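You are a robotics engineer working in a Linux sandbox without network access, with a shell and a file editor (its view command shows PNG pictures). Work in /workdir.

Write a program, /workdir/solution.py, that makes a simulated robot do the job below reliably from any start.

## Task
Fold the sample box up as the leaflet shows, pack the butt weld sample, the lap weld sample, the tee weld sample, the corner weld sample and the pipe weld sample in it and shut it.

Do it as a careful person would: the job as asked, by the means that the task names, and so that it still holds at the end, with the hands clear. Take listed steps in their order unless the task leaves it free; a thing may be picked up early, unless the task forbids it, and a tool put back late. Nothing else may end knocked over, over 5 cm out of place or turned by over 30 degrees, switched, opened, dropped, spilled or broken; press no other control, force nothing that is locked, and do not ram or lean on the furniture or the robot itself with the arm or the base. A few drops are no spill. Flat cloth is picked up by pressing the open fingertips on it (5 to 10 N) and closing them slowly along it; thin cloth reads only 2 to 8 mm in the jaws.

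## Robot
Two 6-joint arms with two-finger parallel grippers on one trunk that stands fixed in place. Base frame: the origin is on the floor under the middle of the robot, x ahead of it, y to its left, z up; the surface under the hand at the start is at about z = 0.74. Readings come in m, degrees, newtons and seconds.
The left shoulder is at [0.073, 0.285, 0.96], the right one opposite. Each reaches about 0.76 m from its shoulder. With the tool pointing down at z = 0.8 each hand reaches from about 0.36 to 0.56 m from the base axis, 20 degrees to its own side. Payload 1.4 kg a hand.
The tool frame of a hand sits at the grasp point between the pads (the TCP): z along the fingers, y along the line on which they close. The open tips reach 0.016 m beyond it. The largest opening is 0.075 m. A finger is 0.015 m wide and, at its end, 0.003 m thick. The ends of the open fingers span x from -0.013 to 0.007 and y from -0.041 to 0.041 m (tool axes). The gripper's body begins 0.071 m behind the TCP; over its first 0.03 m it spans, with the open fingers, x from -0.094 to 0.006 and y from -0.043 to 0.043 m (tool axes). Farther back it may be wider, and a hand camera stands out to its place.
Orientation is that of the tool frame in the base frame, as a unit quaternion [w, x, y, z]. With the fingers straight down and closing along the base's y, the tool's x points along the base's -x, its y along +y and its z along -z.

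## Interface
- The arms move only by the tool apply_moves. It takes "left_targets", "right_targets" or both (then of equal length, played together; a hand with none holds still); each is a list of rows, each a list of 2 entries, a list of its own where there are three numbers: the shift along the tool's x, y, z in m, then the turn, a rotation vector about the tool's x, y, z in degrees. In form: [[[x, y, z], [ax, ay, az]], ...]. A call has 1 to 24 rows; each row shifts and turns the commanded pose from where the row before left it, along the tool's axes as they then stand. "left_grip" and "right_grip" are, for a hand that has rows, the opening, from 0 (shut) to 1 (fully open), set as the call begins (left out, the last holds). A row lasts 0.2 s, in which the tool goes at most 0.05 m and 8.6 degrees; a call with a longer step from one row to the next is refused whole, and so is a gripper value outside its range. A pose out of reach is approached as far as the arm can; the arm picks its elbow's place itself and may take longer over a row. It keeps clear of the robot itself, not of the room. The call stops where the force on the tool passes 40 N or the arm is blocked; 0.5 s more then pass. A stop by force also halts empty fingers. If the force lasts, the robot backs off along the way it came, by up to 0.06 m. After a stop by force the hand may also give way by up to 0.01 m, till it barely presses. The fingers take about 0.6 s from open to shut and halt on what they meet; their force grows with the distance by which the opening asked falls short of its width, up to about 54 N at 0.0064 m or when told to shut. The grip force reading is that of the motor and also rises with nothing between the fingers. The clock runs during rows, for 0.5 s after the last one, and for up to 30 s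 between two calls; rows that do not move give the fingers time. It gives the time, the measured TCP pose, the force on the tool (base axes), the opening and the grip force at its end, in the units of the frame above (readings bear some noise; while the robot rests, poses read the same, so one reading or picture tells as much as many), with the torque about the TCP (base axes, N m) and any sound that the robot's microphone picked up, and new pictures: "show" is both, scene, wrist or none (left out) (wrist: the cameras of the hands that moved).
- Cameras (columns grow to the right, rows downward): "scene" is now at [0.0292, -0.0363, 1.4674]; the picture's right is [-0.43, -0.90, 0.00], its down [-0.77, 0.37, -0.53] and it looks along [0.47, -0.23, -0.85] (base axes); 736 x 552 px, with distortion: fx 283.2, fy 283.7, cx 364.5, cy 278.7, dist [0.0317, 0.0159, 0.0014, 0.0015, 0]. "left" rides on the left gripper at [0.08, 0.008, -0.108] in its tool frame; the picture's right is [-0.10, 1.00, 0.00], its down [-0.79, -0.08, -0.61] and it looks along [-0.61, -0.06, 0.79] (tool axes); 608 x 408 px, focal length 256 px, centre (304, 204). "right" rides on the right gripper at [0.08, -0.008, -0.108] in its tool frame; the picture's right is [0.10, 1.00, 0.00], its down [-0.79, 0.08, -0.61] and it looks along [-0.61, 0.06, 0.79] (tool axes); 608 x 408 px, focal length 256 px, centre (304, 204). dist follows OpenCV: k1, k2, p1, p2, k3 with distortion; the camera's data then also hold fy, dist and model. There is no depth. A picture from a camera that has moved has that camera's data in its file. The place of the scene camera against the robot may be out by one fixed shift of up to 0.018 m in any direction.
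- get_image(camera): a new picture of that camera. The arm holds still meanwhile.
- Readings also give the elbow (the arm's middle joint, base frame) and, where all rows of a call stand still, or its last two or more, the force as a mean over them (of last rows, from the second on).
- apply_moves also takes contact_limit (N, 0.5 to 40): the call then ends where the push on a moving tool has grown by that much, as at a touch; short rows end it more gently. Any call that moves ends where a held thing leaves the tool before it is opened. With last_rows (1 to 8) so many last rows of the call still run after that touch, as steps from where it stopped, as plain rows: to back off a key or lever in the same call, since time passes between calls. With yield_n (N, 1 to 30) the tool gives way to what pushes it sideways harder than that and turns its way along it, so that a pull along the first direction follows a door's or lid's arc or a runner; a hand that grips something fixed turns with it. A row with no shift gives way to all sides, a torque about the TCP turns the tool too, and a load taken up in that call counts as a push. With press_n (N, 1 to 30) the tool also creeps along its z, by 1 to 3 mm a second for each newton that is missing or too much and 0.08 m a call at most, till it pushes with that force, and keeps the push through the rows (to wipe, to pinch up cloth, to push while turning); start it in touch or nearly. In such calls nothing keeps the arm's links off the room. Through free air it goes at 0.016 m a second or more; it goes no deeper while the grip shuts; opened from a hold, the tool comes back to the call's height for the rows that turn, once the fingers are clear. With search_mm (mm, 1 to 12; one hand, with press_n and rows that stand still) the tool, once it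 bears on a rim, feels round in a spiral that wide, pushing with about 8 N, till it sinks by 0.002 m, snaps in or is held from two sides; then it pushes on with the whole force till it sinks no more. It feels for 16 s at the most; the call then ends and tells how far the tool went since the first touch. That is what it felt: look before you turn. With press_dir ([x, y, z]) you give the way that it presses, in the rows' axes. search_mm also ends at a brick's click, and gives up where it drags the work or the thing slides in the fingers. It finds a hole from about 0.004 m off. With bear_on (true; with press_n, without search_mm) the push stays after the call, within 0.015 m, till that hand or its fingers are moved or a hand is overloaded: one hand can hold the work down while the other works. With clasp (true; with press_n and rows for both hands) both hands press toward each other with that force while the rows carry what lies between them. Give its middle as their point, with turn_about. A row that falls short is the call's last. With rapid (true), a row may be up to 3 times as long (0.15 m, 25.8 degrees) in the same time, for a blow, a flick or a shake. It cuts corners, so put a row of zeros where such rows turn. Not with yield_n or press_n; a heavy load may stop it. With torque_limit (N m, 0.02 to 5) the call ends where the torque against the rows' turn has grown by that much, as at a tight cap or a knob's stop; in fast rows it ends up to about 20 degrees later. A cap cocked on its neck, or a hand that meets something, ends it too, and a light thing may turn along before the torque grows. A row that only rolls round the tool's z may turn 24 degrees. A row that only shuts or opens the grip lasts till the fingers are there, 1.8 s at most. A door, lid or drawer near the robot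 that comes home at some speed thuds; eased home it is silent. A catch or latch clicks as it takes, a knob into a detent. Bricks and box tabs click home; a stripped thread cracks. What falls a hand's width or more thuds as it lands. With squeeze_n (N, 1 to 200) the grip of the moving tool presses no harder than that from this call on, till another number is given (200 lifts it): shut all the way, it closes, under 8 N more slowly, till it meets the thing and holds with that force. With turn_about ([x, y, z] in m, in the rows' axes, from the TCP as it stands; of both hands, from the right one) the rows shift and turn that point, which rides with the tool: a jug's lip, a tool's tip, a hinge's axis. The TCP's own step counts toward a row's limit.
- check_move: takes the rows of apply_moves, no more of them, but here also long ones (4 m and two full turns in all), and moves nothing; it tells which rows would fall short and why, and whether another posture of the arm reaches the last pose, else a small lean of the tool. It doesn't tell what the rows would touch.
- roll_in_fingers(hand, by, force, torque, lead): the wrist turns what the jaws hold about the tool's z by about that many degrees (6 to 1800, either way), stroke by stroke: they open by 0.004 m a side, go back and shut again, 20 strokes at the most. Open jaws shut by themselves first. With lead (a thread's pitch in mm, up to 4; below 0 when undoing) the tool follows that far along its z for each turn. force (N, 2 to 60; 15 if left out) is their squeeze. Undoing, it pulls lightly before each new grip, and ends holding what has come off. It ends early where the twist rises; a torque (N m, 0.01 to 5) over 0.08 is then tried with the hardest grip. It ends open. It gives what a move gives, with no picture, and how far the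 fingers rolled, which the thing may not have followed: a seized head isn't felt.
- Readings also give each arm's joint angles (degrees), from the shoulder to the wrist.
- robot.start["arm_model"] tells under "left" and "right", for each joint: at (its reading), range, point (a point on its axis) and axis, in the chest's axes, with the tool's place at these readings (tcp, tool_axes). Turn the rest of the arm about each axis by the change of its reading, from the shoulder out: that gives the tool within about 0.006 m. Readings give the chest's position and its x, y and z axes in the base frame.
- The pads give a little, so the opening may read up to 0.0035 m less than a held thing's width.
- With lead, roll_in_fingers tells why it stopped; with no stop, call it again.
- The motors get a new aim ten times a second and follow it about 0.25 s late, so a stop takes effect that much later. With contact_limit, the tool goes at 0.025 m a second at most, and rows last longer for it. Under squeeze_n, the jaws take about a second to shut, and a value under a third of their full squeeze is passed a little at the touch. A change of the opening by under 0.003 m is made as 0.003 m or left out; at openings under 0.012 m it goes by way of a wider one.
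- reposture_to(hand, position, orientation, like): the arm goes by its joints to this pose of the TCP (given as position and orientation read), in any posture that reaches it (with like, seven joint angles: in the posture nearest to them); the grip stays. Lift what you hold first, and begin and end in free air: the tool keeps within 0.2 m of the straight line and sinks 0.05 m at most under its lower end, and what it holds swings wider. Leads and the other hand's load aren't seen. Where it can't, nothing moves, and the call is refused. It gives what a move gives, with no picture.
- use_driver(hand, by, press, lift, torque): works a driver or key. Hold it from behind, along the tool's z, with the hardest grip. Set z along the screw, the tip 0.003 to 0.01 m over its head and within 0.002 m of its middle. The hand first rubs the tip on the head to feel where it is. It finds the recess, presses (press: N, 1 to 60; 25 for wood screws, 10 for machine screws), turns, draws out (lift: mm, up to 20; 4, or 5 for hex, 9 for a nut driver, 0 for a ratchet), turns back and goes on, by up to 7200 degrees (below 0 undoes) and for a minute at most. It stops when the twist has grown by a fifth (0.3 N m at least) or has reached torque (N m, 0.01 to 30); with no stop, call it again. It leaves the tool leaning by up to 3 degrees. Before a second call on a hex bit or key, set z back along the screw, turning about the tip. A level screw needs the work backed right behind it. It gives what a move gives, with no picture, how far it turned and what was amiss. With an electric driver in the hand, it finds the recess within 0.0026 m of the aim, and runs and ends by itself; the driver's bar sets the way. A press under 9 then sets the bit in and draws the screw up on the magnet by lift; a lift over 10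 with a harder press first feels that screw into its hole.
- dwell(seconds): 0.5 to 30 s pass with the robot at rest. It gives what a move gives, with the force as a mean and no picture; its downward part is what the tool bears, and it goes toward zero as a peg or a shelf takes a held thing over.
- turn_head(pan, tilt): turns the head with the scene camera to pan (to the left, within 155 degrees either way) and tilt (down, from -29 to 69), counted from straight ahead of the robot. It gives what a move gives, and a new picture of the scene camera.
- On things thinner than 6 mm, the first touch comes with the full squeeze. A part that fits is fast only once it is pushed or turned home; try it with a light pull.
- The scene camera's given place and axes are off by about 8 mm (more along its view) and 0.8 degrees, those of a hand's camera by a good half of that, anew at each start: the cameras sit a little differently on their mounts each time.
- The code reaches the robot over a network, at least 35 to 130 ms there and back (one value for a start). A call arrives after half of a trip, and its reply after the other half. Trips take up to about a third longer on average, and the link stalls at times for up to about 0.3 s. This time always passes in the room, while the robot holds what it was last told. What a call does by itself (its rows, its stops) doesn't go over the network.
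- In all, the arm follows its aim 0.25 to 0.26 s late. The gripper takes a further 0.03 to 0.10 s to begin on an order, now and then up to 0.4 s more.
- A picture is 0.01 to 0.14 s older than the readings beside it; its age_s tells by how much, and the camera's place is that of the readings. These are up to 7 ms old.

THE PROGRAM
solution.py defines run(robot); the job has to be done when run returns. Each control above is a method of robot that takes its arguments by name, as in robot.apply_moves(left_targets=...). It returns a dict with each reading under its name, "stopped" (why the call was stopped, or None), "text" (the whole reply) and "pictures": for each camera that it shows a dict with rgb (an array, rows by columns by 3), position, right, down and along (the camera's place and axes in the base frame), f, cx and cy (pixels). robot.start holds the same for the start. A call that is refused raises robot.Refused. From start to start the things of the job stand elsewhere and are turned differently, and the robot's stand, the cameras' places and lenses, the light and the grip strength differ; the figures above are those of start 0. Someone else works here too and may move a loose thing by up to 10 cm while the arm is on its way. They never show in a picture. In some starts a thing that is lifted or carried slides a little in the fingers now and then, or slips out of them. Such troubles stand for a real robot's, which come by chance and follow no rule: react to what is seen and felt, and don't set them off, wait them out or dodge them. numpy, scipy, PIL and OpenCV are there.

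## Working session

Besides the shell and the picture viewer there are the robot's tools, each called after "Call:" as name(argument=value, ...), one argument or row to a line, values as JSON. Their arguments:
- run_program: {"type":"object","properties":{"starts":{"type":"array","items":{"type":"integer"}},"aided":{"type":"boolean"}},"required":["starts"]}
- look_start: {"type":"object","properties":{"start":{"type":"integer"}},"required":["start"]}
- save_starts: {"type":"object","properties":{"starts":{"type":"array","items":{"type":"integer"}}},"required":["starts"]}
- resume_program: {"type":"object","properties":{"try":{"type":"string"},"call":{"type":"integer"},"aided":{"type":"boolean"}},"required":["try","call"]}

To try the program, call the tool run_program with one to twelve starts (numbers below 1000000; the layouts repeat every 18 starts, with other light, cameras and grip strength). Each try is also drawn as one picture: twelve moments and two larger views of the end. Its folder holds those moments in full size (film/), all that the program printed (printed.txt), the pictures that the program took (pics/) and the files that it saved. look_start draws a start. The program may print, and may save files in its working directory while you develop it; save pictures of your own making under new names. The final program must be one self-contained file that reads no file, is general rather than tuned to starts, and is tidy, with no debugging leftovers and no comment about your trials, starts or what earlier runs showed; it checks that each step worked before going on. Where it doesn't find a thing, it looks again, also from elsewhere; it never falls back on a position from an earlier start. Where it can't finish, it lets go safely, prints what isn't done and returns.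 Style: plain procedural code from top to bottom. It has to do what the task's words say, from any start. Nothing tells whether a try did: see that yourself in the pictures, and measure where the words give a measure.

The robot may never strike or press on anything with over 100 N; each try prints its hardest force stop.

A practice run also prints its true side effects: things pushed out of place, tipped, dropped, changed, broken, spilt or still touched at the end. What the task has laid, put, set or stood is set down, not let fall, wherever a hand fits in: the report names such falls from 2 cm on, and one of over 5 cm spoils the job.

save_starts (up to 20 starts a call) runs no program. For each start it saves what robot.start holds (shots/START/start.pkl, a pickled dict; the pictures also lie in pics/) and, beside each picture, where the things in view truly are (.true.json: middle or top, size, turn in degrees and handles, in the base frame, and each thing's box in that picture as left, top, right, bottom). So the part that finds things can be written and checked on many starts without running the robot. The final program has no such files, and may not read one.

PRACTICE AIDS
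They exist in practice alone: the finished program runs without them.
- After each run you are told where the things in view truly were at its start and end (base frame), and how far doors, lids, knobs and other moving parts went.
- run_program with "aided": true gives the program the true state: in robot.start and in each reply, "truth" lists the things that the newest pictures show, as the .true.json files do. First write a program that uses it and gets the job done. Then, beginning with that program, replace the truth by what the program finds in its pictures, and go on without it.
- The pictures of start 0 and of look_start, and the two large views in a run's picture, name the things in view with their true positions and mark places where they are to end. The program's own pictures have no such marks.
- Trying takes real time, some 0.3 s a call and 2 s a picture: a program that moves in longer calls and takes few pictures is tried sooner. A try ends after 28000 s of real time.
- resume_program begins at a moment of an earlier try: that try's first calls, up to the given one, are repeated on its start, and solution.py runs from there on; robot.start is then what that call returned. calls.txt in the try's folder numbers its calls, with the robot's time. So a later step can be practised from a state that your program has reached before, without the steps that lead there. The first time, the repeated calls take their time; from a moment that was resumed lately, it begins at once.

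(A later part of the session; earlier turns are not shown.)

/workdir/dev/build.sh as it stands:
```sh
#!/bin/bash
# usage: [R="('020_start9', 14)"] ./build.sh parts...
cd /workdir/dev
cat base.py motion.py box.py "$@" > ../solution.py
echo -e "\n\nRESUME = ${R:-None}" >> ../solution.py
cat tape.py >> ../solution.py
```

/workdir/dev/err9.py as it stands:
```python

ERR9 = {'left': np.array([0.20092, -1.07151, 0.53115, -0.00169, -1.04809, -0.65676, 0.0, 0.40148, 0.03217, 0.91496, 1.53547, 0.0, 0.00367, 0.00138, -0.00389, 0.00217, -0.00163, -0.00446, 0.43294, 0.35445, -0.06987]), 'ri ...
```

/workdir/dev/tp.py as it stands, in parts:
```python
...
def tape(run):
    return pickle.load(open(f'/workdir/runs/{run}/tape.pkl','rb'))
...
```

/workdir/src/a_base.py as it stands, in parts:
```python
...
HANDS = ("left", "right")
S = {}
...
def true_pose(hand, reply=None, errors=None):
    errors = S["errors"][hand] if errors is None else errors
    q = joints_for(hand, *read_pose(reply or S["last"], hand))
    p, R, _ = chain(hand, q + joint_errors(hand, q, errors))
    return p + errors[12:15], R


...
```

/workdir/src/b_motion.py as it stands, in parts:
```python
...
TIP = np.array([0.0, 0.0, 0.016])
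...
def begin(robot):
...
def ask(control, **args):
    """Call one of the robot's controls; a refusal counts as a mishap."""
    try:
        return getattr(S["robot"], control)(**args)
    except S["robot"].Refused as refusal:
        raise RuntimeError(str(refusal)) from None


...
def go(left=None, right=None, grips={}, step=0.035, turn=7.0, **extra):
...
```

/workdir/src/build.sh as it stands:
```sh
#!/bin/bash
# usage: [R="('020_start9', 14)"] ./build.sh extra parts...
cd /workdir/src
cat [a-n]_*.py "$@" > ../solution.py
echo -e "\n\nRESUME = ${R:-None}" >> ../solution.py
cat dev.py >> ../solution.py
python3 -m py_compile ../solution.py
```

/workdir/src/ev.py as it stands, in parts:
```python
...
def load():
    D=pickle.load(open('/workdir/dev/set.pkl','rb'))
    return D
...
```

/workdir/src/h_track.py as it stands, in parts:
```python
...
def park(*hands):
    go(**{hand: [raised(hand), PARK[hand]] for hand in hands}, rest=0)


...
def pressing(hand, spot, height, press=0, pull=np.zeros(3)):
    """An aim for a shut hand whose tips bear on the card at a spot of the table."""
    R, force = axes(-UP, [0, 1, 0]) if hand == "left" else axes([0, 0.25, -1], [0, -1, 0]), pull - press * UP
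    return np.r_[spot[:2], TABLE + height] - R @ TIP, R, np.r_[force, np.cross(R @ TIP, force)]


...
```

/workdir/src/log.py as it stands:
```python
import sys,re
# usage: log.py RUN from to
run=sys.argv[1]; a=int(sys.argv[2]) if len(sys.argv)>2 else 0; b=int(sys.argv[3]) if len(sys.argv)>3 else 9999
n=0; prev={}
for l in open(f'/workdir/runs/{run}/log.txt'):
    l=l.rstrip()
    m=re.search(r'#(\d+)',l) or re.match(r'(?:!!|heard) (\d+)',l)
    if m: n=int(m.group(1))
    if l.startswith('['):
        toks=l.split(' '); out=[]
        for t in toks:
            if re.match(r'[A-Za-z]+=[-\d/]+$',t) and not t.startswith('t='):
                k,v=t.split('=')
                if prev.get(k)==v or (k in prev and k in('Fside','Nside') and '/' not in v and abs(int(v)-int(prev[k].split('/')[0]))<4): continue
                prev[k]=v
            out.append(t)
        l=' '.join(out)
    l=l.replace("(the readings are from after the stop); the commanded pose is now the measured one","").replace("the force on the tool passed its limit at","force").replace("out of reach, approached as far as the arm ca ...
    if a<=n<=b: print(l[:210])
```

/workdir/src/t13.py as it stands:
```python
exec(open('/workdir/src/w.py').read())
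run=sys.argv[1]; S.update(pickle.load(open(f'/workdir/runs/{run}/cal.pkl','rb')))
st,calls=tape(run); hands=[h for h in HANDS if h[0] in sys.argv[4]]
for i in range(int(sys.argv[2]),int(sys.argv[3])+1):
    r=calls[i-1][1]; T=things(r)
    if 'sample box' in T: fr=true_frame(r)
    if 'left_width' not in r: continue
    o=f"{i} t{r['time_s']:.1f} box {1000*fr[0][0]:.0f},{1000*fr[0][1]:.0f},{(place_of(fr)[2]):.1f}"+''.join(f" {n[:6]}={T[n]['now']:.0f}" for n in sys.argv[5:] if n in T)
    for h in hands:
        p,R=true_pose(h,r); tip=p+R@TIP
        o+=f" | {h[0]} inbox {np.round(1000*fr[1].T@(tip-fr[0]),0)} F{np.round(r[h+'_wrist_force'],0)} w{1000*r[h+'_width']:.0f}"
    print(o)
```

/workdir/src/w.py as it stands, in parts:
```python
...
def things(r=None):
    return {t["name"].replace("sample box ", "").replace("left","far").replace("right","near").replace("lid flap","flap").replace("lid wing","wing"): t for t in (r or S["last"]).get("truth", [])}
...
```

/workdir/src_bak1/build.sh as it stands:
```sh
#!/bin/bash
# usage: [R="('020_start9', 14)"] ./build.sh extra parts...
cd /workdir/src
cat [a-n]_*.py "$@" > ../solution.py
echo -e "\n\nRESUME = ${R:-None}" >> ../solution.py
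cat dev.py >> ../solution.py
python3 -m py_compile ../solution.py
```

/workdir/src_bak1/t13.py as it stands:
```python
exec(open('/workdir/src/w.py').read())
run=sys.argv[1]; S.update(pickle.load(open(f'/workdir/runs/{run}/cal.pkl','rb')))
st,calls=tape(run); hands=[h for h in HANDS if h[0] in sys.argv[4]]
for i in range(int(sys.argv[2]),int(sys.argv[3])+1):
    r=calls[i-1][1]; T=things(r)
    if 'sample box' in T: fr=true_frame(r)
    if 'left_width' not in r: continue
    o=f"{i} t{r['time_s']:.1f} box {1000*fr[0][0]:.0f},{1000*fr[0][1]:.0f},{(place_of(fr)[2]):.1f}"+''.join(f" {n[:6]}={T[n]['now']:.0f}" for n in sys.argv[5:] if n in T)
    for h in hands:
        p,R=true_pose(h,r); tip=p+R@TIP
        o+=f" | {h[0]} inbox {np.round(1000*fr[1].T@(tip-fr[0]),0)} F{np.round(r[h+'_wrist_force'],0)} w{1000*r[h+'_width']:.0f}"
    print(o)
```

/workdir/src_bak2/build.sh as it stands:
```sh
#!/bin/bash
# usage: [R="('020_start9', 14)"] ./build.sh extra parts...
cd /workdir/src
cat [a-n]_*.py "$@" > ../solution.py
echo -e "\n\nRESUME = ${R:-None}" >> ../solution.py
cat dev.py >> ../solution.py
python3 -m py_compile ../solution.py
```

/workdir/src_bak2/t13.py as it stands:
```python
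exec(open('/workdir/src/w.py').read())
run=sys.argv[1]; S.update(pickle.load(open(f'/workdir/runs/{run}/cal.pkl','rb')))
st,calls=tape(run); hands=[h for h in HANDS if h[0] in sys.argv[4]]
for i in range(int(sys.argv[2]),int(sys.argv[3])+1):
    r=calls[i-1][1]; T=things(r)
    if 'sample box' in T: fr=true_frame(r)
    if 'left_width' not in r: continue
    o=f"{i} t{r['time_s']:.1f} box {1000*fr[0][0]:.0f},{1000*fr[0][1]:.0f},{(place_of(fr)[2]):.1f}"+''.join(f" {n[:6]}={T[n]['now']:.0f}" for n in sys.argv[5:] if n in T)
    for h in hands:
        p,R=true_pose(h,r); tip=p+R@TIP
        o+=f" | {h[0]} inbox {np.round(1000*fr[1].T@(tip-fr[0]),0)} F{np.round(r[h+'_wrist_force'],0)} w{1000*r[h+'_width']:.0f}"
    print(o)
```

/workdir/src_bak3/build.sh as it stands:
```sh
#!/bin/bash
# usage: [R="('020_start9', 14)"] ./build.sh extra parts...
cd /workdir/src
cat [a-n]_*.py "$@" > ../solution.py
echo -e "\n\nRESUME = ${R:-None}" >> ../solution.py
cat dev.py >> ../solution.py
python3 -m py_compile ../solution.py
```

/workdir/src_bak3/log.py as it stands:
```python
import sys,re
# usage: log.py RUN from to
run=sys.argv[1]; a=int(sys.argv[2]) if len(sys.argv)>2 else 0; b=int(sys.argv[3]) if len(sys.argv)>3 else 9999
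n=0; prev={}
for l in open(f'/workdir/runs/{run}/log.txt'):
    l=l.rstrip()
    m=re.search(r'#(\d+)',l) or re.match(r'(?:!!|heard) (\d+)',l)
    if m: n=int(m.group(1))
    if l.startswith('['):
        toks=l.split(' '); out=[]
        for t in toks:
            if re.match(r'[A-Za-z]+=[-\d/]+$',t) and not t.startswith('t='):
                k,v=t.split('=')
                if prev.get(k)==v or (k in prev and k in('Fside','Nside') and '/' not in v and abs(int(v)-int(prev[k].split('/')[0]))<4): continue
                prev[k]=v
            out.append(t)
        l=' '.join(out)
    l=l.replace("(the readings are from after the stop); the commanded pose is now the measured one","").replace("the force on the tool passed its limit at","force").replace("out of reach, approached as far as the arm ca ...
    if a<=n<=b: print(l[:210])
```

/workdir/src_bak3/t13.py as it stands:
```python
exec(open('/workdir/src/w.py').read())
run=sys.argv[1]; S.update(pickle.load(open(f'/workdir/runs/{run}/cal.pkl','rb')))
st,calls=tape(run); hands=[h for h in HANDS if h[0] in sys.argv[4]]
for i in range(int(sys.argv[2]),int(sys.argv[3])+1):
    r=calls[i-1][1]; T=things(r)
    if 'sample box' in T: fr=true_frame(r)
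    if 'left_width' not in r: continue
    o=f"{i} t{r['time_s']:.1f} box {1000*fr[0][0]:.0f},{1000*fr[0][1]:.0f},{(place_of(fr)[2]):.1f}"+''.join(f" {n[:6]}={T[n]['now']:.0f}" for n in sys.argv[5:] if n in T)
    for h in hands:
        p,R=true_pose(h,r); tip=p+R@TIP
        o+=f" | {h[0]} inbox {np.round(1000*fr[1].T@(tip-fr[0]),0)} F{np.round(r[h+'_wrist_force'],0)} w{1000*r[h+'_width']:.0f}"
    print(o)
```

```bash
cd /workdir/src; cp ../runs/063_start10/cal.pkl /tmp/cal10.pkl; python3 log.py 064_start10 | cut -c1-170 | head -40; python3 - <<'EOF'
exec(open('/workdir/src/w.py').read())
st,calls=tape('064_start10'); print(len(calls))
EOF
python3 t13.py 064_start10 186 250 l "front wall" "wall top" "inner wall" "far side"
```

```text
=========== resumed at 185
[l ok 105/0.31] #227 t=605 box=(352,159,1.8) err=(-12,-2,1.8) frontW=75/51 top=18/34 innerW=15/71 Fside=75/80 Ffe=84 Fbe=81 Nside=88/83 Nfe=89/84 Nbe=81/84
!! 230 stopped in row 5 (right hand): the held thing left the tool []
lock the front wall: stopped in row 5 (right hand): the held thing left the tool
[l BAD 70/0.29] #241 t=633 box=(358,164,0.8) err=(-5,1,0.8) Nside=88/73
[l ok 134/0.37] #242 t=636 box=(358,165,-0.0) err=(-5,2,-0.0) frontW=51 top=57/34 innerW=52/71 Fside=81 Nside=76/73
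!! 250 stopped in row 8 (left hand): the held thing left the tool []
[l ok 151/0.43] #299 t=761 box=(364,187,0.4) err=(-5,-2,0.4) frontW=88/51 top=69/34 innerW=107/72 Nside=83 Nbe=81/83
[l BAD 36/0.12] #308 t=777 box=(364,187,0.4) err=(-9,43,0.4) frontW=88/33 top=69/27 innerW=107/57 Ffe=84/77 Nfe=89/83
[l BAD 6/0.03] #309 t=782 box=(364,187,0.4) err=(-9,43,0.4)
[l BAD 16/0.05] #310 t=785 box=(364,187,0.4) err=(-9,43,0.4)
[l BAD 41/0.10] #311 t=791 box=(364,187,0.4) err=(-9,43,0.4)
[l BAD 57/0.16] #312 t=795 box=(364,187,0.4) err=(-9,43,0.4)
lock the front wall: the box is not where it was
[l BAD 59/0.28] #317 t=806 box=(372,145,-0.4) err=(-1,1,-0.4)
[l ok 143/0.35] #318 t=809 box=(367,146,0.3) err=(-6,2,0.3) frontW=29/33 top=52/27 innerW=38/57
!! 325 stopped in row 2 (right hand): the held thing left the tool []
!! 327 stopped in row 5 (left hand): the held thing left the tool []
[l BAD -27/-0.10] #344 t=862 box=(367,146,0.3) err=(18,74,23.3) frontW=29/40 top=52/34 innerW=38/72 Ffe=84/80 Nfe=89/84 Nbe=81
[l BAD -11/-0.08] #345 t=867 box=(367,146,0.3) err=(18,74,23.3)
[l BAD -21/-0.09] #346 t=870 box=(367,146,0.3) err=(18,74,23.3)
[l BAD -44/-0.11] #347 t=876 box=(367,146,0.3) err=(18,74,23.3)
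[l BAD -30/-0.08] #348 t=880 box=(367,146,0.3) err=(18,74,23.3)
lock the front wall: the box is not where it was
[l BAD 55/0.27] #355 t=894 box=(345,74,-22.5) err=(-4,2,0.5)
[l ok 120/0.37] #356 t=898 box=(345,75,-22.6) err=(-4,3,0.4) frontW=39 top=61/34 innerW=51/72 Nside=88/82
[l ok 130/0.41] #368 t=926 box=(357,136,-0.8) err=(-4,2,0.2) Nside=87/82 Nfe=89/83
  dragged to [0.355 0.135 0.   ]
[l BAD 13/0.04] #392 t=974 box=(357,136,-0.8) err=(-11,-12,-0.8) TILT15 frontW=39/59 top=61/12 innerW=51/97 backW=0/6 Ffe=84 Nfe=89/84
[l BAD -1/-0.00] #393 t=980 box=(357,136,-0.8) err=(59,-126,89.2) TILT24 frontW=39/47 top=61/14 Ffe=84/81
[l BAD -22/-0.08] #394 t=983 box=(357,136,-0.8) err=(55,-36,90.2) TILT32 frontW=39
[l BAD -36/-0.11] #395 t=988 box=(357,136,-0.8) err=(68,-90,41.2) TILT49 frontW=39/47 top=61/-10 innerW=51/84
!! 396 stopped in row 11 (left hand): the held thing left the tool []
[l BAD -20/-0.06] #397 t=994 box=(357,136,-0.8) err=(19,-70,52.2) frontW=39/49 top=61/2 innerW=51/72 Nbe=81/83
lock the front wall: the box is not where it was
Stopped: could not lock the front wall.
Not done: folding the box, packing the samples, shutting the box (0 samples are in).
399
186 t518.7 box 357,141,0.0 front =90 wall t=58 inner =121 far si=88 | l inbox [-6. 70. 25.] F[-0. -0. -0.] w9
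187 t521.1 box 350,139,0.0 front =90 wall t=59 inner =120 far si=88 | l inbox [-6. 71. 15.] F[ 2. -2. 18.] w9
188 t522.9 box 350,139,0.0 front =90 wall t=60 inner =120 far si=88 | l inbox [-6. 72. 14.] F[ 0. -1. 26.] w9
189 t525.3 box 350,139,0.0 front =90 wall t=60 inner =119 far si=88 | l inbox [-5. 71. 17.] F[-1. -1.  1.] w9
190 t526.7 box 350,139,0.0 front =90 wall t=57 inner =118 far si=88 | l inbox [-5. 70. 17.] F[-0. -0. -1.] w12
191 t528.8 box 356,144,-1.0 front =90 wall t=56 inner =119 far si=88 | l inbox [-8. 67. 32.] F[ 1.  2. -6.] w12
192 t531.0 box 357,144,-1.0 front =90 wall t=57 inner =121 far si=88 | l inbox [-9. 68. 34.] F[ 2.  2. -5.] w10
193 t533.4 box 349,139,0.0 front =90 wall t=59 inner =121 far si=88 | l inbox [-7. 71. 21.] F[ 1. -0. 13.] w8
194 t536.2 box 349,139,0.0 front =90 wall t=60 inner =120 far si=88 | l inbox [-8. 72. 17.] F[-1.  0. 30.] w8
195 t538.6 box 349,139,0.0 front =90 wall t=60 inner =120 far si=88 | l inbox [-7. 70. 23.] F[-1. -0.  1.] w8
196 t540.0 box 349,139,0.0 front =90 wall t=56 inner =120 far si=88 | l inbox [-7. 69. 23.] F[-1.  0. -0.] w11
197 t542.0 box 356,144,-1.0 front =90 wall t=56 inner =120 far si=88 | l inbox [-8. 68. 33.] F[ 1.  1. -5.] w11
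198 t544.2 box 357,144,-1.0 front =90 wall t=58 inner =121 far si=88 | l inbox [-9. 69. 33.] F[-0.  1. -0.] w9
199 t546.6 box 349,140,1.0 front =90 wall t=59 inner =120 far si=88 | l inbox [-6. 71. 21.] F[ 2. -1. 14.] w9
200 t549.5 box 349,140,1.0 front =90 wall t=60 inner =119 far si=88 | l inbox [-7. 71. 19.] F[-0. -1. 29.] w9
201 t551.9 box 349,140,0.0 front =90 wall t=61 inner =119 far si=88 | l inbox [-7. 71. 23.] F[-1. -0. -0.] w9
202 t553.3 box 349,140,0.0 front =90 wall t=55 inner =119 far si=88 | l inbox [-6. 70. 23.] F[ 0. -1. -1.] w12
203 t555.3 box 356,145,-1.0 front =90 wall t=55 inner =119 far si=88 | l inbox [-9. 67. 36.] F[ 1.  2. -5.] w12
204 t557.3 box 357,145,-1.0 front =90 wall t=56 inner =121 far si=88 | l inbox [-10.  68.  37.] F[ 2.  2. -5.] w10
205 t559.7 box 348,140,1.0 front =90 wall t=59 inner =120 far si=88 | l inbox [-6. 71. 20.] F[ 1. -1.  8.] w10
206 t562.7 box 348,140,1.0 front =90 wall t=60 inner =120 far si=88 | l inbox [-7. 71. 18.] F[-0.  0. 29.] w8
207 t565.1 box 348,140,1.0 front =90 wall t=60 inner =120 far si=88 | l inbox [-6. 71. 21.] F[-0. -0. -1.] w8
208 t567.1 box 349,140,0.0 front =90 wall t=56 inner =120 far si=88 | l inbox [-8. 70. 21.] F[ 1. -0. -1.] w11
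209 t568.7 box 354,141,0.0 front =90 wall t=56 inner =120 far si=88 | l inbox [-8. 69. 27.] F[ 1.  1. -6.] w11
210 t570.7 box 354,142,0.0 front =90 wall t=58 inner =121 far si=88 | l inbox [-8. 69. 28.] F[ 0.  0. -0.] w9
211 t573.1 box 350,139,0.0 front =90 wall t=60 inner =119 far si=88 | l inbox [-7. 71. 19.] F[ 1. -1. 18.] w9
212 t575.3 box 350,139,0.0 front =90 wall t=61 inner =119 far si=88 | l inbox [-7. 71.  7.] F[ 0. -1. 19.] w9
213 t577.7 box 350,139,0.0 front =90 wall t=61 inner =119 far si=88 | l inbox [-7. 70.  8.] F[ 1.  0. -1.] w9
214 t579.1 box 350,140,0.0 front =90 wall t=56 inner =120 far si=88 | l inbox [-7. 68.  9.] F[ 1.  0. -0.] w12
215 t581.5 box 358,146,-1.0 front =90 wall t=54 inner =120 far si=88 | l inbox [-11.  67.  35.] F[ 0.  1. -6.] w13
216 t583.9 box 359,147,-1.0 front =90 wall t=58 inner =122 far si=88 | l inbox [-12.  68.  37.] F[ 2.  2. -5.] w8
217 t586.3 box 349,141,1.0 front =90 wall t=59 inner =120 far si=88 | l inbox [-9. 71. 21.] F[ 2. -3.  9.] w8
218 t589.4 box 349,140,1.0 front =90 wall t=60 inner =120 far si=88 | l inbox [-9. 72. 18.] F[-2.  0. 29.] w8
219 t591.8 box 349,140,1.0 front =90 wall t=60 inner =120 far si=88 | l inbox [-9. 72. 22.] F[-1. -1.  0.] w8
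220 t593.7 box 349,140,0.0 front =90 wall t=56 inner =120 far si=88 | l inbox [-10.  71.  22.] F[-0. -0. -1.] w11
221 t595.1 box 349,140,0.0 front =89 wall t=50 inner =108 far si=88 | l inbox [-9. 69. 23.] F[-1. -1.  0.] w30
222 t596.7 box 355,142,0.0 front =52 wall t=34 inner =72 far si=81 | l inbox [-5. 65. 97.] F[-1. -1.  0.] w30
223 t597.7 box 361,155,0.0 front =52 wall t=34 inner =72 far si=81 | l inbox [-15.  53.  98.] F[ 1.  0. -1.] w30
224 t598.9 box 364,161,0.0 front =51 wall t=34 inner =71 far si=80 | l inbox [-18.  47.  98.] F[-1.  1. -1.] w30
225 t600.1 box 364,161,0.0 front =51 wall t=34 inner =71 far si=80 | l inbox [-18.  47.  98.] F[-0.  0. -1.] w30
226 t604.1 box 364,161,0.0 front =51 wall t=34 inner =71 far si=80 | l inbox [-17.  47.  99.] F[ 0.  1. -0.] w30
227 t605.3 box 364,161,0.0 front =51 wall t=34 inner =71 far si=80 | l inbox [-19.  47. 102.] F[-0. -0. -1.] w38
228 t610.3 box 364,161,0.0 front =51 wall t=34 inner =71 | l inbox [-22. 209.  98.] F[-1. -1.  1.] w50
229 t612.1 box 364,161,0.0 front =51 wall t=34 inner =71 | l inbox [-24. 207. 100.] F[-1. -2.  1.] w50
230 t613.4 box 370,163,-1.0 front =51 wall t=34 inner =71 | l inbox [-34. 205. 100.] F[-2. -2.  0.] w50
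231 t614.8 box 364,164,0.0 front =51 wall t=34 inner =71 | l inbox [-24. 204. 101.] F[1. 1. 0.] w50
232 t616.4 box 363,163,0.0 front =51 wall t=34 inner =71 | l inbox [-23. 205. 101.] F[ 0. -0. -1.] w50
233 t620.4 box 363,163,0.0 front =51 wall t=34 inner =71 | l inbox [-23. 205. 101.] F[-0. -1.  1.] w50
234 t621.2 box 363,163,0.0 front =51 wall t=34 inner =71 | l inbox [-23. 205. 101.] F[-0. -0.  1.] w50
235 t622.6 box 363,163,0.0 front =51 wall t=34 inner =71 | l inbox [-29. 204.  96.] F[ 2.  0. -0.] w61
236 t624.3 box 363,163,0.0 front =51 wall t=34 inner =71 | l inbox [-30. 241. 146.] F[-1. -1. -1.] w61
237 t626.7 box 363,163,0.0 front =51 wall t=34 inner =71 | l inbox [-94. 193. 194.] F[1. 1. 1.] w61
238 t627.5 box 363,163,0.0 front =51 wall t=34 inner =71 | l inbox [-97. 197. 194.] F[-0. -0. -0.] w61
239 t628.5 box 363,163,0.0 front =51 wall t=34 inner =71 | l inbox [-97. 197. 194.] F[ 0. -1.  1.] w61
241 t633.1 box 363,163,0.0 front =51 wall t=34 inner =71 far si=80 | l inbox [ -7. 142. 119.] F[ 1. -0.  1.] w61
242 t636.2 box 363,163,0.0 front =51 wall t=34 inner =71 far si=80 | l inbox [ -8.  53. 148.] F[-2.  1.  0.] w61
243 t641.3 box 363,163,0.0 front =51 wall t=34 inner =71 | l inbox [ -9. 214.  99.] F[-2.  0. -0.] w50
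244 t643.1 box 363,163,0.0 front =51 wall t=34 inner =71 | l inbox [ -9. 212. 102.] F[-2. -1.  0.] w50
245 t644.7 box 361,165,0.0 front =50 wall t=34 inner =71 | l inbox [ -7. 210. 102.] F[-1. -2. -0.] w50
246 t645.9 box 361,165,0.0 front =50 wall t=34 inner =71 | l inbox [ -7. 210. 102.] F[-2. -0.  1.] w50
247 t648.0 box 361,165,0.0 front =50 wall t=34 inner =71 far si=80 | l inbox [-13.  87.  53.] F[0. 0. 0.] w75
248 t650.0 box 361,165,0.0 front =78 wall t=32 inner =68 far si=80 | l inbox [-10.  56.  69.] F[0. 4. 1.] w75
249 t651.8 box 361,165,-1.0 front =72 wall t=28 inner =75 far si=80 | l inbox [-9. 71. 48.] F[-1.  1.  0.] w38
250 t654.4 box 361,165,-1.0 front =90 wall t=36 inner =70 far si=88 | l inbox [-9. 63. 51.] F[1. 2. 4.] w22
```

```bash
cd /workdir/src; python3 t13.py 064_start10 250 268 lr "front wall" "wall top" "inner wall" "far side" "near side"| cut -c1-200; cd ../dev; python3 tp.py 064_start10 227l 241l 242l 299l
```

```text
250 t654.4 box 361,165,-1.0 front =90 wall t=36 inner =70 far si=88 near s=90 | l inbox [-9. 63. 51.] F[1. 2. 4.] w22 | r inbox [-92. -11.  19.] F[-1. -1.  5.] w2
251 t655.4 box 361,165,-1.0 front =90 wall t=36 inner =70 far si=88 near s=90 | l inbox [-9. 64. 50.] F[1. 2. 8.] w22 | r inbox [-92. -11.  20.] F[-0. -1.  1.] w2
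252 t660.0 box 362,165,-1.0 front =90 wall t=38 inner =70 far si=89 near s=90 | l inbox [-10.  64.  50.] F[0. 2. 6.] w22 | r inbox [-93. -11.  20.] F[-1. -0. -0.] w2
253 t663.6 box 362,165,0.0 front =90 wall t=54 inner =114 far si=87 near s=90 | l inbox [-6. 67. 16.] F[-2. -0.  5.] w22 | r inbox [-93.  -9.  20.] F[-1.  0.  1.] w2
254 t665.8 box 363,162,-2.0 front =91 wall t=57 inner =123 far si=88 near s=90 | l inbox [-6. 70. 15.] F[2. 4. 1.] w9 | r inbox [-94.  -9.  20.] F[-1. -5.  4.] w2
255 t667.4 box 361,165,0.0 front =90 wall t=57 inner =122 far si=88 near s=90 | l inbox [-5. 70. 14.] F[ 2. -2.  1.] w8 | r inbox [-93. -10.  20.] F[-1.  2.  0.] w2
256 t669.9 box 361,164,0.0 front =90 wall t=56 inner =121 far si=88 near s=90 | l inbox [-5. 70. 13.] F[ 1. -2.  0.] w11 | r inbox [-93.  -9.  20.] F[-1. -0.  1.] w2
257 t671.5 box 363,167,-1.0 front =90 wall t=56 inner =120 far si=88 near s=92 | l inbox [-8. 69. 21.] F[ 0. -0. -4.] w11 | r inbox [-93. -11.  21.] F[ 0. -1.  2.] w2
258 t673.7 box 363,167,0.0 front =90 wall t=59 inner =121 far si=88 near s=92 | l inbox [-7. 70. 21.] F[ 1.  0. -4.] w9 | r inbox [-93.  -9.  21.] F[-0. -1.  2.] w2
259 t676.1 box 357,165,0.0 front =90 wall t=60 inner =120 far si=88 near s=92 | l inbox [-6. 71. 11.] F[ 1. -1. 16.] w9 | r inbox [-91. -10.  20.] F[ 0.  2. -1.] w2
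260 t678.0 box 357,165,0.0 front =90 wall t=60 inner =119 far si=88 near s=91 | l inbox [-6. 72. 11.] F[ 1. -0. 25.] w9 | r inbox [-92. -10.  20.] F[-0.  2.  0.] w2
261 t680.4 box 357,165,0.0 front =90 wall t=61 inner =119 far si=88 near s=91 | l inbox [-6. 71. 14.] F[-0. -1. -1.] w9 | r inbox [-92. -10.  20.] F[-1.  1.  0.] w2
262 t681.8 box 357,165,0.0 front =90 wall t=58 inner =118 far si=88 near s=91 | l inbox [-5. 70. 14.] F[-1.  0.  0.] w12 | r inbox [-92. -10.  20.] F[-1.  0. -0.] w2
263 t684.0 box 364,171,0.0 front =90 wall t=55 inner =119 far si=88 near s=92 | l inbox [-8. 68. 31.] F[ 1.  2. -6.] w12 | r inbox [-93.  -9.  23.] F[ 0. -1.  3.] w2
264 t686.0 box 365,172,0.0 front =90 wall t=58 inner =121 far si=88 near s=92 | l inbox [-9. 69. 32.] F[ 1.  1. -5.] w8 | r inbox [-94. -10.  23.] F[-0. -0.  4.] w2
265 t688.4 box 355,167,1.0 front =90 wall t=59 inner =120 far si=88 near s=92 | l inbox [-6. 71. 19.] F[ 2. -1. 12.] w9 | r inbox [-91.  -9.  20.] F[ 1.  3. -1.] w2
266 t691.2 box 355,167,1.0 front =90 wall t=60 inner =119 far si=88 near s=91 | l inbox [-6. 71. 17.] F[-0.  0. 29.] w9 | r inbox [-91.  -9.  20.] F[-1.  2.  0.] w2
267 t693.6 box 355,167,1.0 front =90 wall t=60 inner =119 far si=88 near s=91 | l inbox [-5. 71. 20.] F[-1. -1.  0.] w9 | r inbox [-91.  -9.  20.] F[-1.  0.  1.] w2
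268 t695.0 box 355,167,1.0 front =90 wall t=57 inner =118 far si=88 near s=91 | l inbox [-5. 70. 20.] F[ 0. -1. -1.] w12 | r inbox [-91.  -9.  20.] F[1. 0. 0.] w2
```

View /workdir/v/a.png

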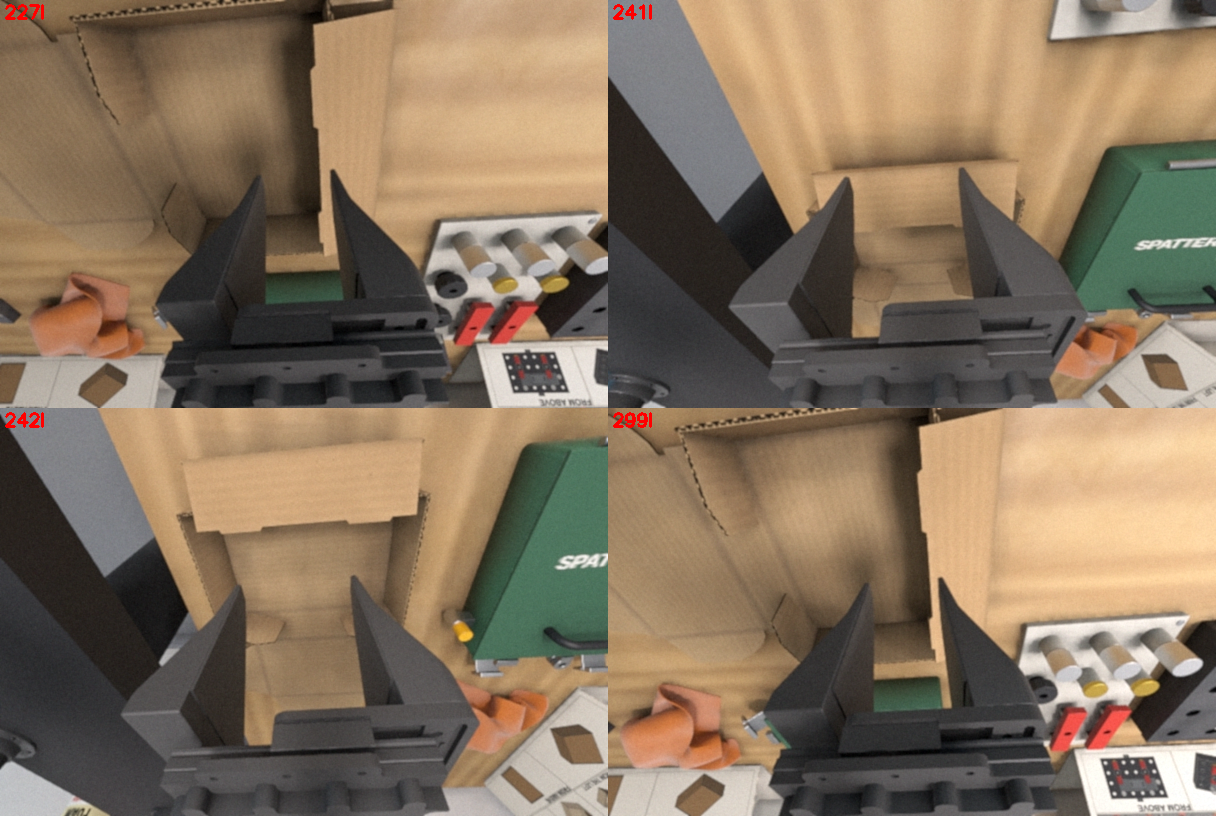

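```bash
cd /workdir/src; cat > t39.py <<'EOF'
exec(open('/workdir/src/w.py').read())
import glob
for run in sorted(sum([glob.glob(f'/workdir/runs/{a}_start*') for a in sys.argv[1:]],[])):
    run=os.path.basename(run)
    try: st,calls=tape(run); S.update(pickle.load(open(f'/workdir/runs/{run}/cal.pkl','rb')))
    except Exception as e: continue
    cl=0; o=run; k=0
    for i,(n,r) in enumerate(calls,1):
        if isinstance(r,str) or 'left_width' not in r: continue
        T=things(r); cl+=r.get('heard','').count('click')
        if cl>=2:
            k+=1
            if 4<=k<=8:
                p,R=true_pose('right',r); t=T.get('sample box')
                o+=f" | rz{1000*(p+R@TIP)[2]-740:.0f} w{1000*r['right_width']:.0f}"+(f" ({1000*t['centre'][0]:.0f},{1000*t['centre'][1]:.0f},{1000*t['centre'][2]-741:.0f}) t{t['tilt']}" if t else '')
            if k>8: break
    print(o)
EOF
python3 t39.py 063
```

```text
063_start0 | rz20 w2 (343,138,0) t0 | rz20 w2 (343,138,0) t0 | rz22 w2 (343,138,0) t0 | rz21 w30 (343,138,0) t0 | rz95 w30 (343,138,0) t0
063_start10
063_start13 | rz19 w2 (354,140,0) t0 | rz19 w2 (354,140,0) t0 | rz22 w2 (355,141,2) t0 | rz23 w30 (356,143,1) t0 | rz92 w30 (356,143,1) t0
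063_start15 | rz15 w2 (354,140,0) t0 | rz15 w2 (354,140,0) t0 | rz17 w2 (354,140,0) t0 | rz15 w30 (354,140,0) t0 | rz89 w30 (354,140,0) t0
063_start19 | rz18 w2 (362,135,0) t0 | rz18 w2 (362,135,0) t0 | rz19 w2 (362,135,1) t0 | rz18 w30 (362,135,0) t0 | rz92 w30 (362,135,0) t0
063_start2 | rz19 w2 (349,136,0) t0 | rz19 w2 (349,136,0) t0 | rz22 w2 (349,136,1) t0 | rz20 w30 (348,136,0) t0 | rz92 w30 (348,136,0) t0
063_start21 | rz16 w2 (354,140,0) t0 | rz16 w2 (354,140,0) t0 | rz20 w2 (354,144,3) t1 | rz20 w30 (354,146,1) t0 | rz90 w30 (354,146,1) t0
063_start23 | rz16 w2 (353,139,0) t0 | rz16 w2 (353,139,0) t0 | rz18 w2 (353,139,0) t0 | rz17 w30 (353,139,0) t0 | rz90 w30 (353,139,0) t0
063_start25 | rz18 w2 (364,130,0) t0 | rz18 w2 (364,130,0) t0 | rz20 w2 (364,130,1) t0 | rz19 w30 (364,130,0) t0 | rz91 w30 (364,130,0) t0
063_start29 | rz17 w2 (357,131,0) t0 | rz17 w2 (357,131,0) t0 | rz18 w2 (357,131,0) t0 | rz16 w30 (357,131,0) t0 | rz91 w30 (357,131,0) t0
063_start35 | rz19 w2 (354,135,0) t0 | rz19 w2 (354,135,0) t0 | rz21 w2 (354,135,0) t0 | rz17 w30 (354,135,0) t0 | rz90 w30 (354,135,0) t0
063_start8 | rz191 w30 (363,132,1) t0 | rz190 w30 (363,132,1) t0 | rz191 w30 (363,132,1) t0 | rz191 w30 (363,132,1) t0 | rz191 w30 (363,132,1) t0
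```

```bash
cd /workdir/src; cat > x6.py <<'EOF'


def run(robot):
    begin(robot)
    park(*HANDS)
    spots = {"left": np.array([0.3, 0.42]), "right": np.array([0.25, -0.33])}
    def tell(tag):
        r = S["last"]
        print(tag, r["stopped"], *[f"{h} {np.round(1000 * np.array(r[h + '_position']))} F{r[h + '_wrist_force']}" for h in HANDS])
    go(left=pressing("left", spots["left"], 0.02), right=pressing("right", spots["right"], 0.03), grips=dict.fromkeys(HANDS, 0), squeeze_n=20)
    go(left=pressing("left", spots["left"], -0.003), step=0.004)
    go(left=pressing("left", spots["left"], -0.003, 14))
    S["last"] = ask("dwell", seconds=1); tell("pressing")
    S["last"] = ask("apply_moves", right_targets=[[[0, 0, 0.006], [0, 0, 0]]] * 20, contact_limit=4); tell("contact")
    S["last"] = ask("dwell", seconds=1); tell("after")
    S["last"] = ask("apply_moves", left_targets=[[[0, 0, 0], [0, 0, 0]]] * 3); tell("left still rows")
    S["last"] = ask("apply_moves", left_targets=[[[0, 0, -0.01], [0, 0, 0]]] * 5); tell("left up 50")
    S["last"] = ask("apply_moves", left_targets=[[[0, 0, -0.01], [0, 0, 0]]] * 5, right_targets=[[[0, 0, -0.01], [0, 0, 0]]] * 5); tell("left up 50")
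EOF
./build.sh x6.py; grep -h "^!!" ../runs/06[123]_*/log.txt | sed -e 's/[0-9]\+/N/g' | sort | uniq -c
```

```text
      1 !! N None ["right hand out of reach, approached as far as the arm can: row N (row N: the arm can't take that pose from this posture; short by N.N m and N.N degrees)"]
      3 !! N None ["right hand out of reach, approached as far as the arm can: row N (row N: the arm would meet the robot's body; short by N.N m and N.N degrees)"]
     15 !! N None ['left hand out of reach, approached as far as the arm can: row N (row N: the arm would meet the other arm; short by N.N m and N.N degrees)']
     11 !! N None ['right hand out of reach, approached as far as the arm can: row N (row N: joint N at its end (N is at the shoulder); short by N.N m and N.N degrees)']
      3 !! N None ['right hand out of reach, approached as far as the arm can: row N (row N: joint N, N at its end (N is at the shoulder); short by N.N m and N.N degrees)']
      3 !! N None ['right hand out of reach, approached as far as the arm can: row N (row N: the arm would meet the other arm; short by N.N m and N.N degrees)']
     18 !! N stopped in row N (left hand): the force on the tool passed its limit at N N (the readings are from after the stop); the commanded pose is now the measured one []
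      5 !! N stopped in row N (left hand): the held thing left the tool; the commanded pose is now the measured one []
      1 !! N stopped in row N (right hand): the arm was blocked (hand on something outside); the commanded pose is now the measured one []
      1 !! N stopped in row N (right hand): the arm was blocked; the commanded pose is now the measured one []
      1 !! N stopped in row N (right hand): the force on the tool passed its limit at N N (the readings are from after the stop) (hand on the robot's body); the commanded pose is now the measured one []
      1 !! N stopped in row N (right hand): the force on the tool passed its limit at N N (the readings are from after the stop); the commanded pose is now the measured one ["right hand out of reach, approached as far as the arm can: row N (row N: the arm would meet the robot's body; short by N.N m and N.N degrees)"]
      3 !! N stopped in row N (right hand): the force on the tool passed its limit at N N (the readings are from after the stop); the commanded pose is now the measured one ['right hand out of reach, approached as far as the arm can: row N (row N: joint N at its end (N is at the shoulder); short by N.N m and N.N degrees)']
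     19 !! N stopped in row N (right hand): the force on the tool passed its limit at N N (the readings are from after the stop); the commanded pose is now the measured one []
      7 !! N stopped in row N (right hand): the held thing left the tool; the commanded pose is now the measured one []
```

Call:
run_program(
  starts=[10],
  aided=true,
)

```text
start 10: the program ran to its end; ended at 22 s after 10 calls; force stops 0; side effects: none; picture: runs/065_start10/film.png
truly, at the start (base frame, m): sample box middle [0.32, -0.027, 0.741], turned 173.0 degrees; butt weld sample middle [0.618, -0.307, 0.748], turned -95.0 degrees; sample box inside top [0.32, -0.029, 0.743], turned 173.0 degrees; lap weld sample middle [0.495, -0.292, 0.748], turned 45.0 degrees; tee weld sample middle [0.462, -0.428, 0.762], turned 9.0 degrees; corner weld sample middle [0.564, -0.423, 0.762], turned 59.0 degrees; pipe weld sample middle [0.44, -0.493, 0.757], turned 63.0 degrees; sample box right side middle [0.203, -0.013, 0.741], turned to -0.0 degrees (shut 90.0, open 0.0); sample box lid flap middle [0.286, -0.313, 0.741], turned to 0.0 degrees (shut 90.0, open 0.0); sample box back wall middle [0.308, -0.128, 0.741], turned to -0.0 degrees (shut 90.0, open 0.0); sample box right back ear middle [0.191, -0.113, 0.741], turned to 0.0 degrees (shut 90.0, open 0.0); sample box front wall middle [0.332, 0.073, 0.741], turned to -0.0 degrees (shut 90.0, open 0.0); sample box right front ear middle [0.215, 0.086, 0.741], turned to -0.0 degrees (shut 90.0, open 0.0); sample box wall top middle [0.336, 0.102, 0.741], turned to -0.0 degrees (shut 90.0, open 0.0); sample box lid middle [0.297, -0.222, 0.741], turned to -0.0 degrees (shut 90.0, open 0.0); sample box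 left side middle [0.438, -0.042, 0.741], turned to -0.0 degrees (shut 90.0, open 0.0)
truly, at the end (base frame, m): sample box middle [0.32, -0.027, 0.742], turned 173.0 degrees; butt weld sample middle [0.618, -0.307, 0.748], turned -95.0 degrees; sample box inside top [0.32, -0.029, 0.743], turned 173.0 degrees; lap weld sample middle [0.495, -0.292, 0.748], turned 45.0 degrees; tee weld sample middle [0.462, -0.428, 0.762], turned 9.0 degrees; corner weld sample middle [0.564, -0.423, 0.762], turned 59.0 degrees; pipe weld sample middle [0.44, -0.493, 0.757], turned 63.0 degrees; sample box lid flap middle [0.286, -0.313, 0.742], turned to -0.2 degrees (shut 90.0, open 0.0); sample box lid middle [0.297, -0.222, 0.742], turned to 0.1 degrees (shut 90.0, open 0.0); sample box right lid wing middle [0.19, -0.213, 0.742], turned to -0.0 degrees (shut 90.0, open 0.0); sample box left lid wing middle [0.403, -0.238, 0.742], turned to -0.0 degrees (shut 90.0, open 0.0); stop pin middle [0.5, 0.44, 0.774], turned -90.0 degrees; stop pin middle [0.5, 0.384, 0.774], turned -90.0 degrees; stop pin middle [0.5, 0.496, 0.774], turned -90.0 degrees; sample box back wall middle [0.308, -0.127, 0.742], turned to -0.0 degrees (shut 90.0, open 0.0); sample box right back ear middle [0.191, -0.113, 0.742], turned to 0.0 degrees (shut 90.0, open 0.0)
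truly, parts that move: sample box right side turns from 90 (shut) to 0 (open) degrees: -0 at the start, -0 to -0 on the way, -0 at the end; sample box lid flap turns from 90 (shut) to 0 (open) degrees: 0 at the start, -0.2 to 0 on the way, -0.2 at the end; sample box back wall turns from 90 (shut) to 0 (open) degrees: -0 at the start, -0 to -0 on the way, -0 at the end; sample box right back ear turns from 90 (shut) to 0 (open) degrees: 0 at the start, 0 to 0 on the way, 0 at the end; sample box front wall turns from 90 (shut) to 0 (open) degrees: -0 at the start, -0 to -0 on the way, -0 at the end; sample box right front ear turns from 90 (shut) to 0 (open) degrees: -0 at the start, -0 to -0 on the way, -0 at the end; sample box wall top turns from 90 (shut) to 0 (open) degrees: -0 at the start, -0 to -0 on the way, -0 at the end; sample box lid turns from 90 (shut) to 0 (open) degrees: -0 at the start, -0 to 0.1 on the way, 0.1 at the end
left up 50 None left [295. 419. 846.] F[-0.1, 0.8, -1.1] right [ 243. -339.  802.] F[-0.3, 1.4, -1.0
```

```bash
cd /workdir/src; cat ../runs/065_start10/log.txt | cut -c1-330; grep -l "other arm" ../runs/06[23]_*/log.txt;  grep -h "^!!" ../runs/063_*/log.txt | cut -c1-140
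```

```text
pressing None left [299. 421. 754.] F[-0.3, -1.5, 24.4] right [ 249. -335.  782.] F[0.0, 0.3, 0.8]
!! 6 stopped in row 6 (right hand): the force on the tool changed by as much as was asked; the commanded pose now lies on the row's line, as far along as the tool got []
contact stopped in row 6 (right hand): the force on the tool changed by as much as was asked; the commanded pose now lies on the row's line, as far along as the tool got left [300. 422. 756.] F[0.0, -0.9, 7.1] right [ 247. -330.  757.] F[0.2, -0.3, 4.7]
after None left [300. 422. 756.] F[-0.4, 0.2, 3.4] right [ 246. -330.  758.] F[-0.2, -0.2, 2.7]
left still rows None left [300. 422. 756.] F[-0.5, -0.4, 3.3] right [ 246. -330.  758.] F[-0.8, -0.8, 1.3]
left up 50 None left [297. 420. 797.] F[0.2, -0.6, -0.5] right [ 246. -330.  758.] F[-0.4, -0.5, -0.2]
left up 50 None left [295. 419. 846.] F[-0.1, 0.8, -1.1] right [ 243. -339.  802.] F[-0.3, 1.4, -1.0]
!! 63 stopped in row 2 (left hand): the force on the tool passed its limit at 40 N (the readings are from after the stop); the commanded pos
!! 236 None ["right hand out of reach, approached as far as the arm can: row 2 (row 2: the arm would meet the robot's body; short by 0.018 m
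!! 257 stopped in row 2 (right hand): the held thing left the tool; the commanded pose is now the measured one []
!! 184 stopped in row 2 (left hand): the held thing left the tool; the commanded pose is now the measured one []
!! 248 stopped in row 2 (right hand): the held thing left the tool; the commanded pose is now the measured one []
!! 68 stopped in row 2 (left hand): the force on the tool passed its limit at 40 N (the readings are from after the stop); the commanded pos
!! 327 stopped in row 5 (right hand): the arm was blocked (hand on something outside); the commanded pose is now the measured one []
!! 315 stopped in row 5 (right hand): the held thing left the tool; the commanded pose is now the measured one []
!! 234 stopped in row 4 (left hand): the force on the tool passed its limit at 40 N (the readings are from after the stop); the commanded po
```

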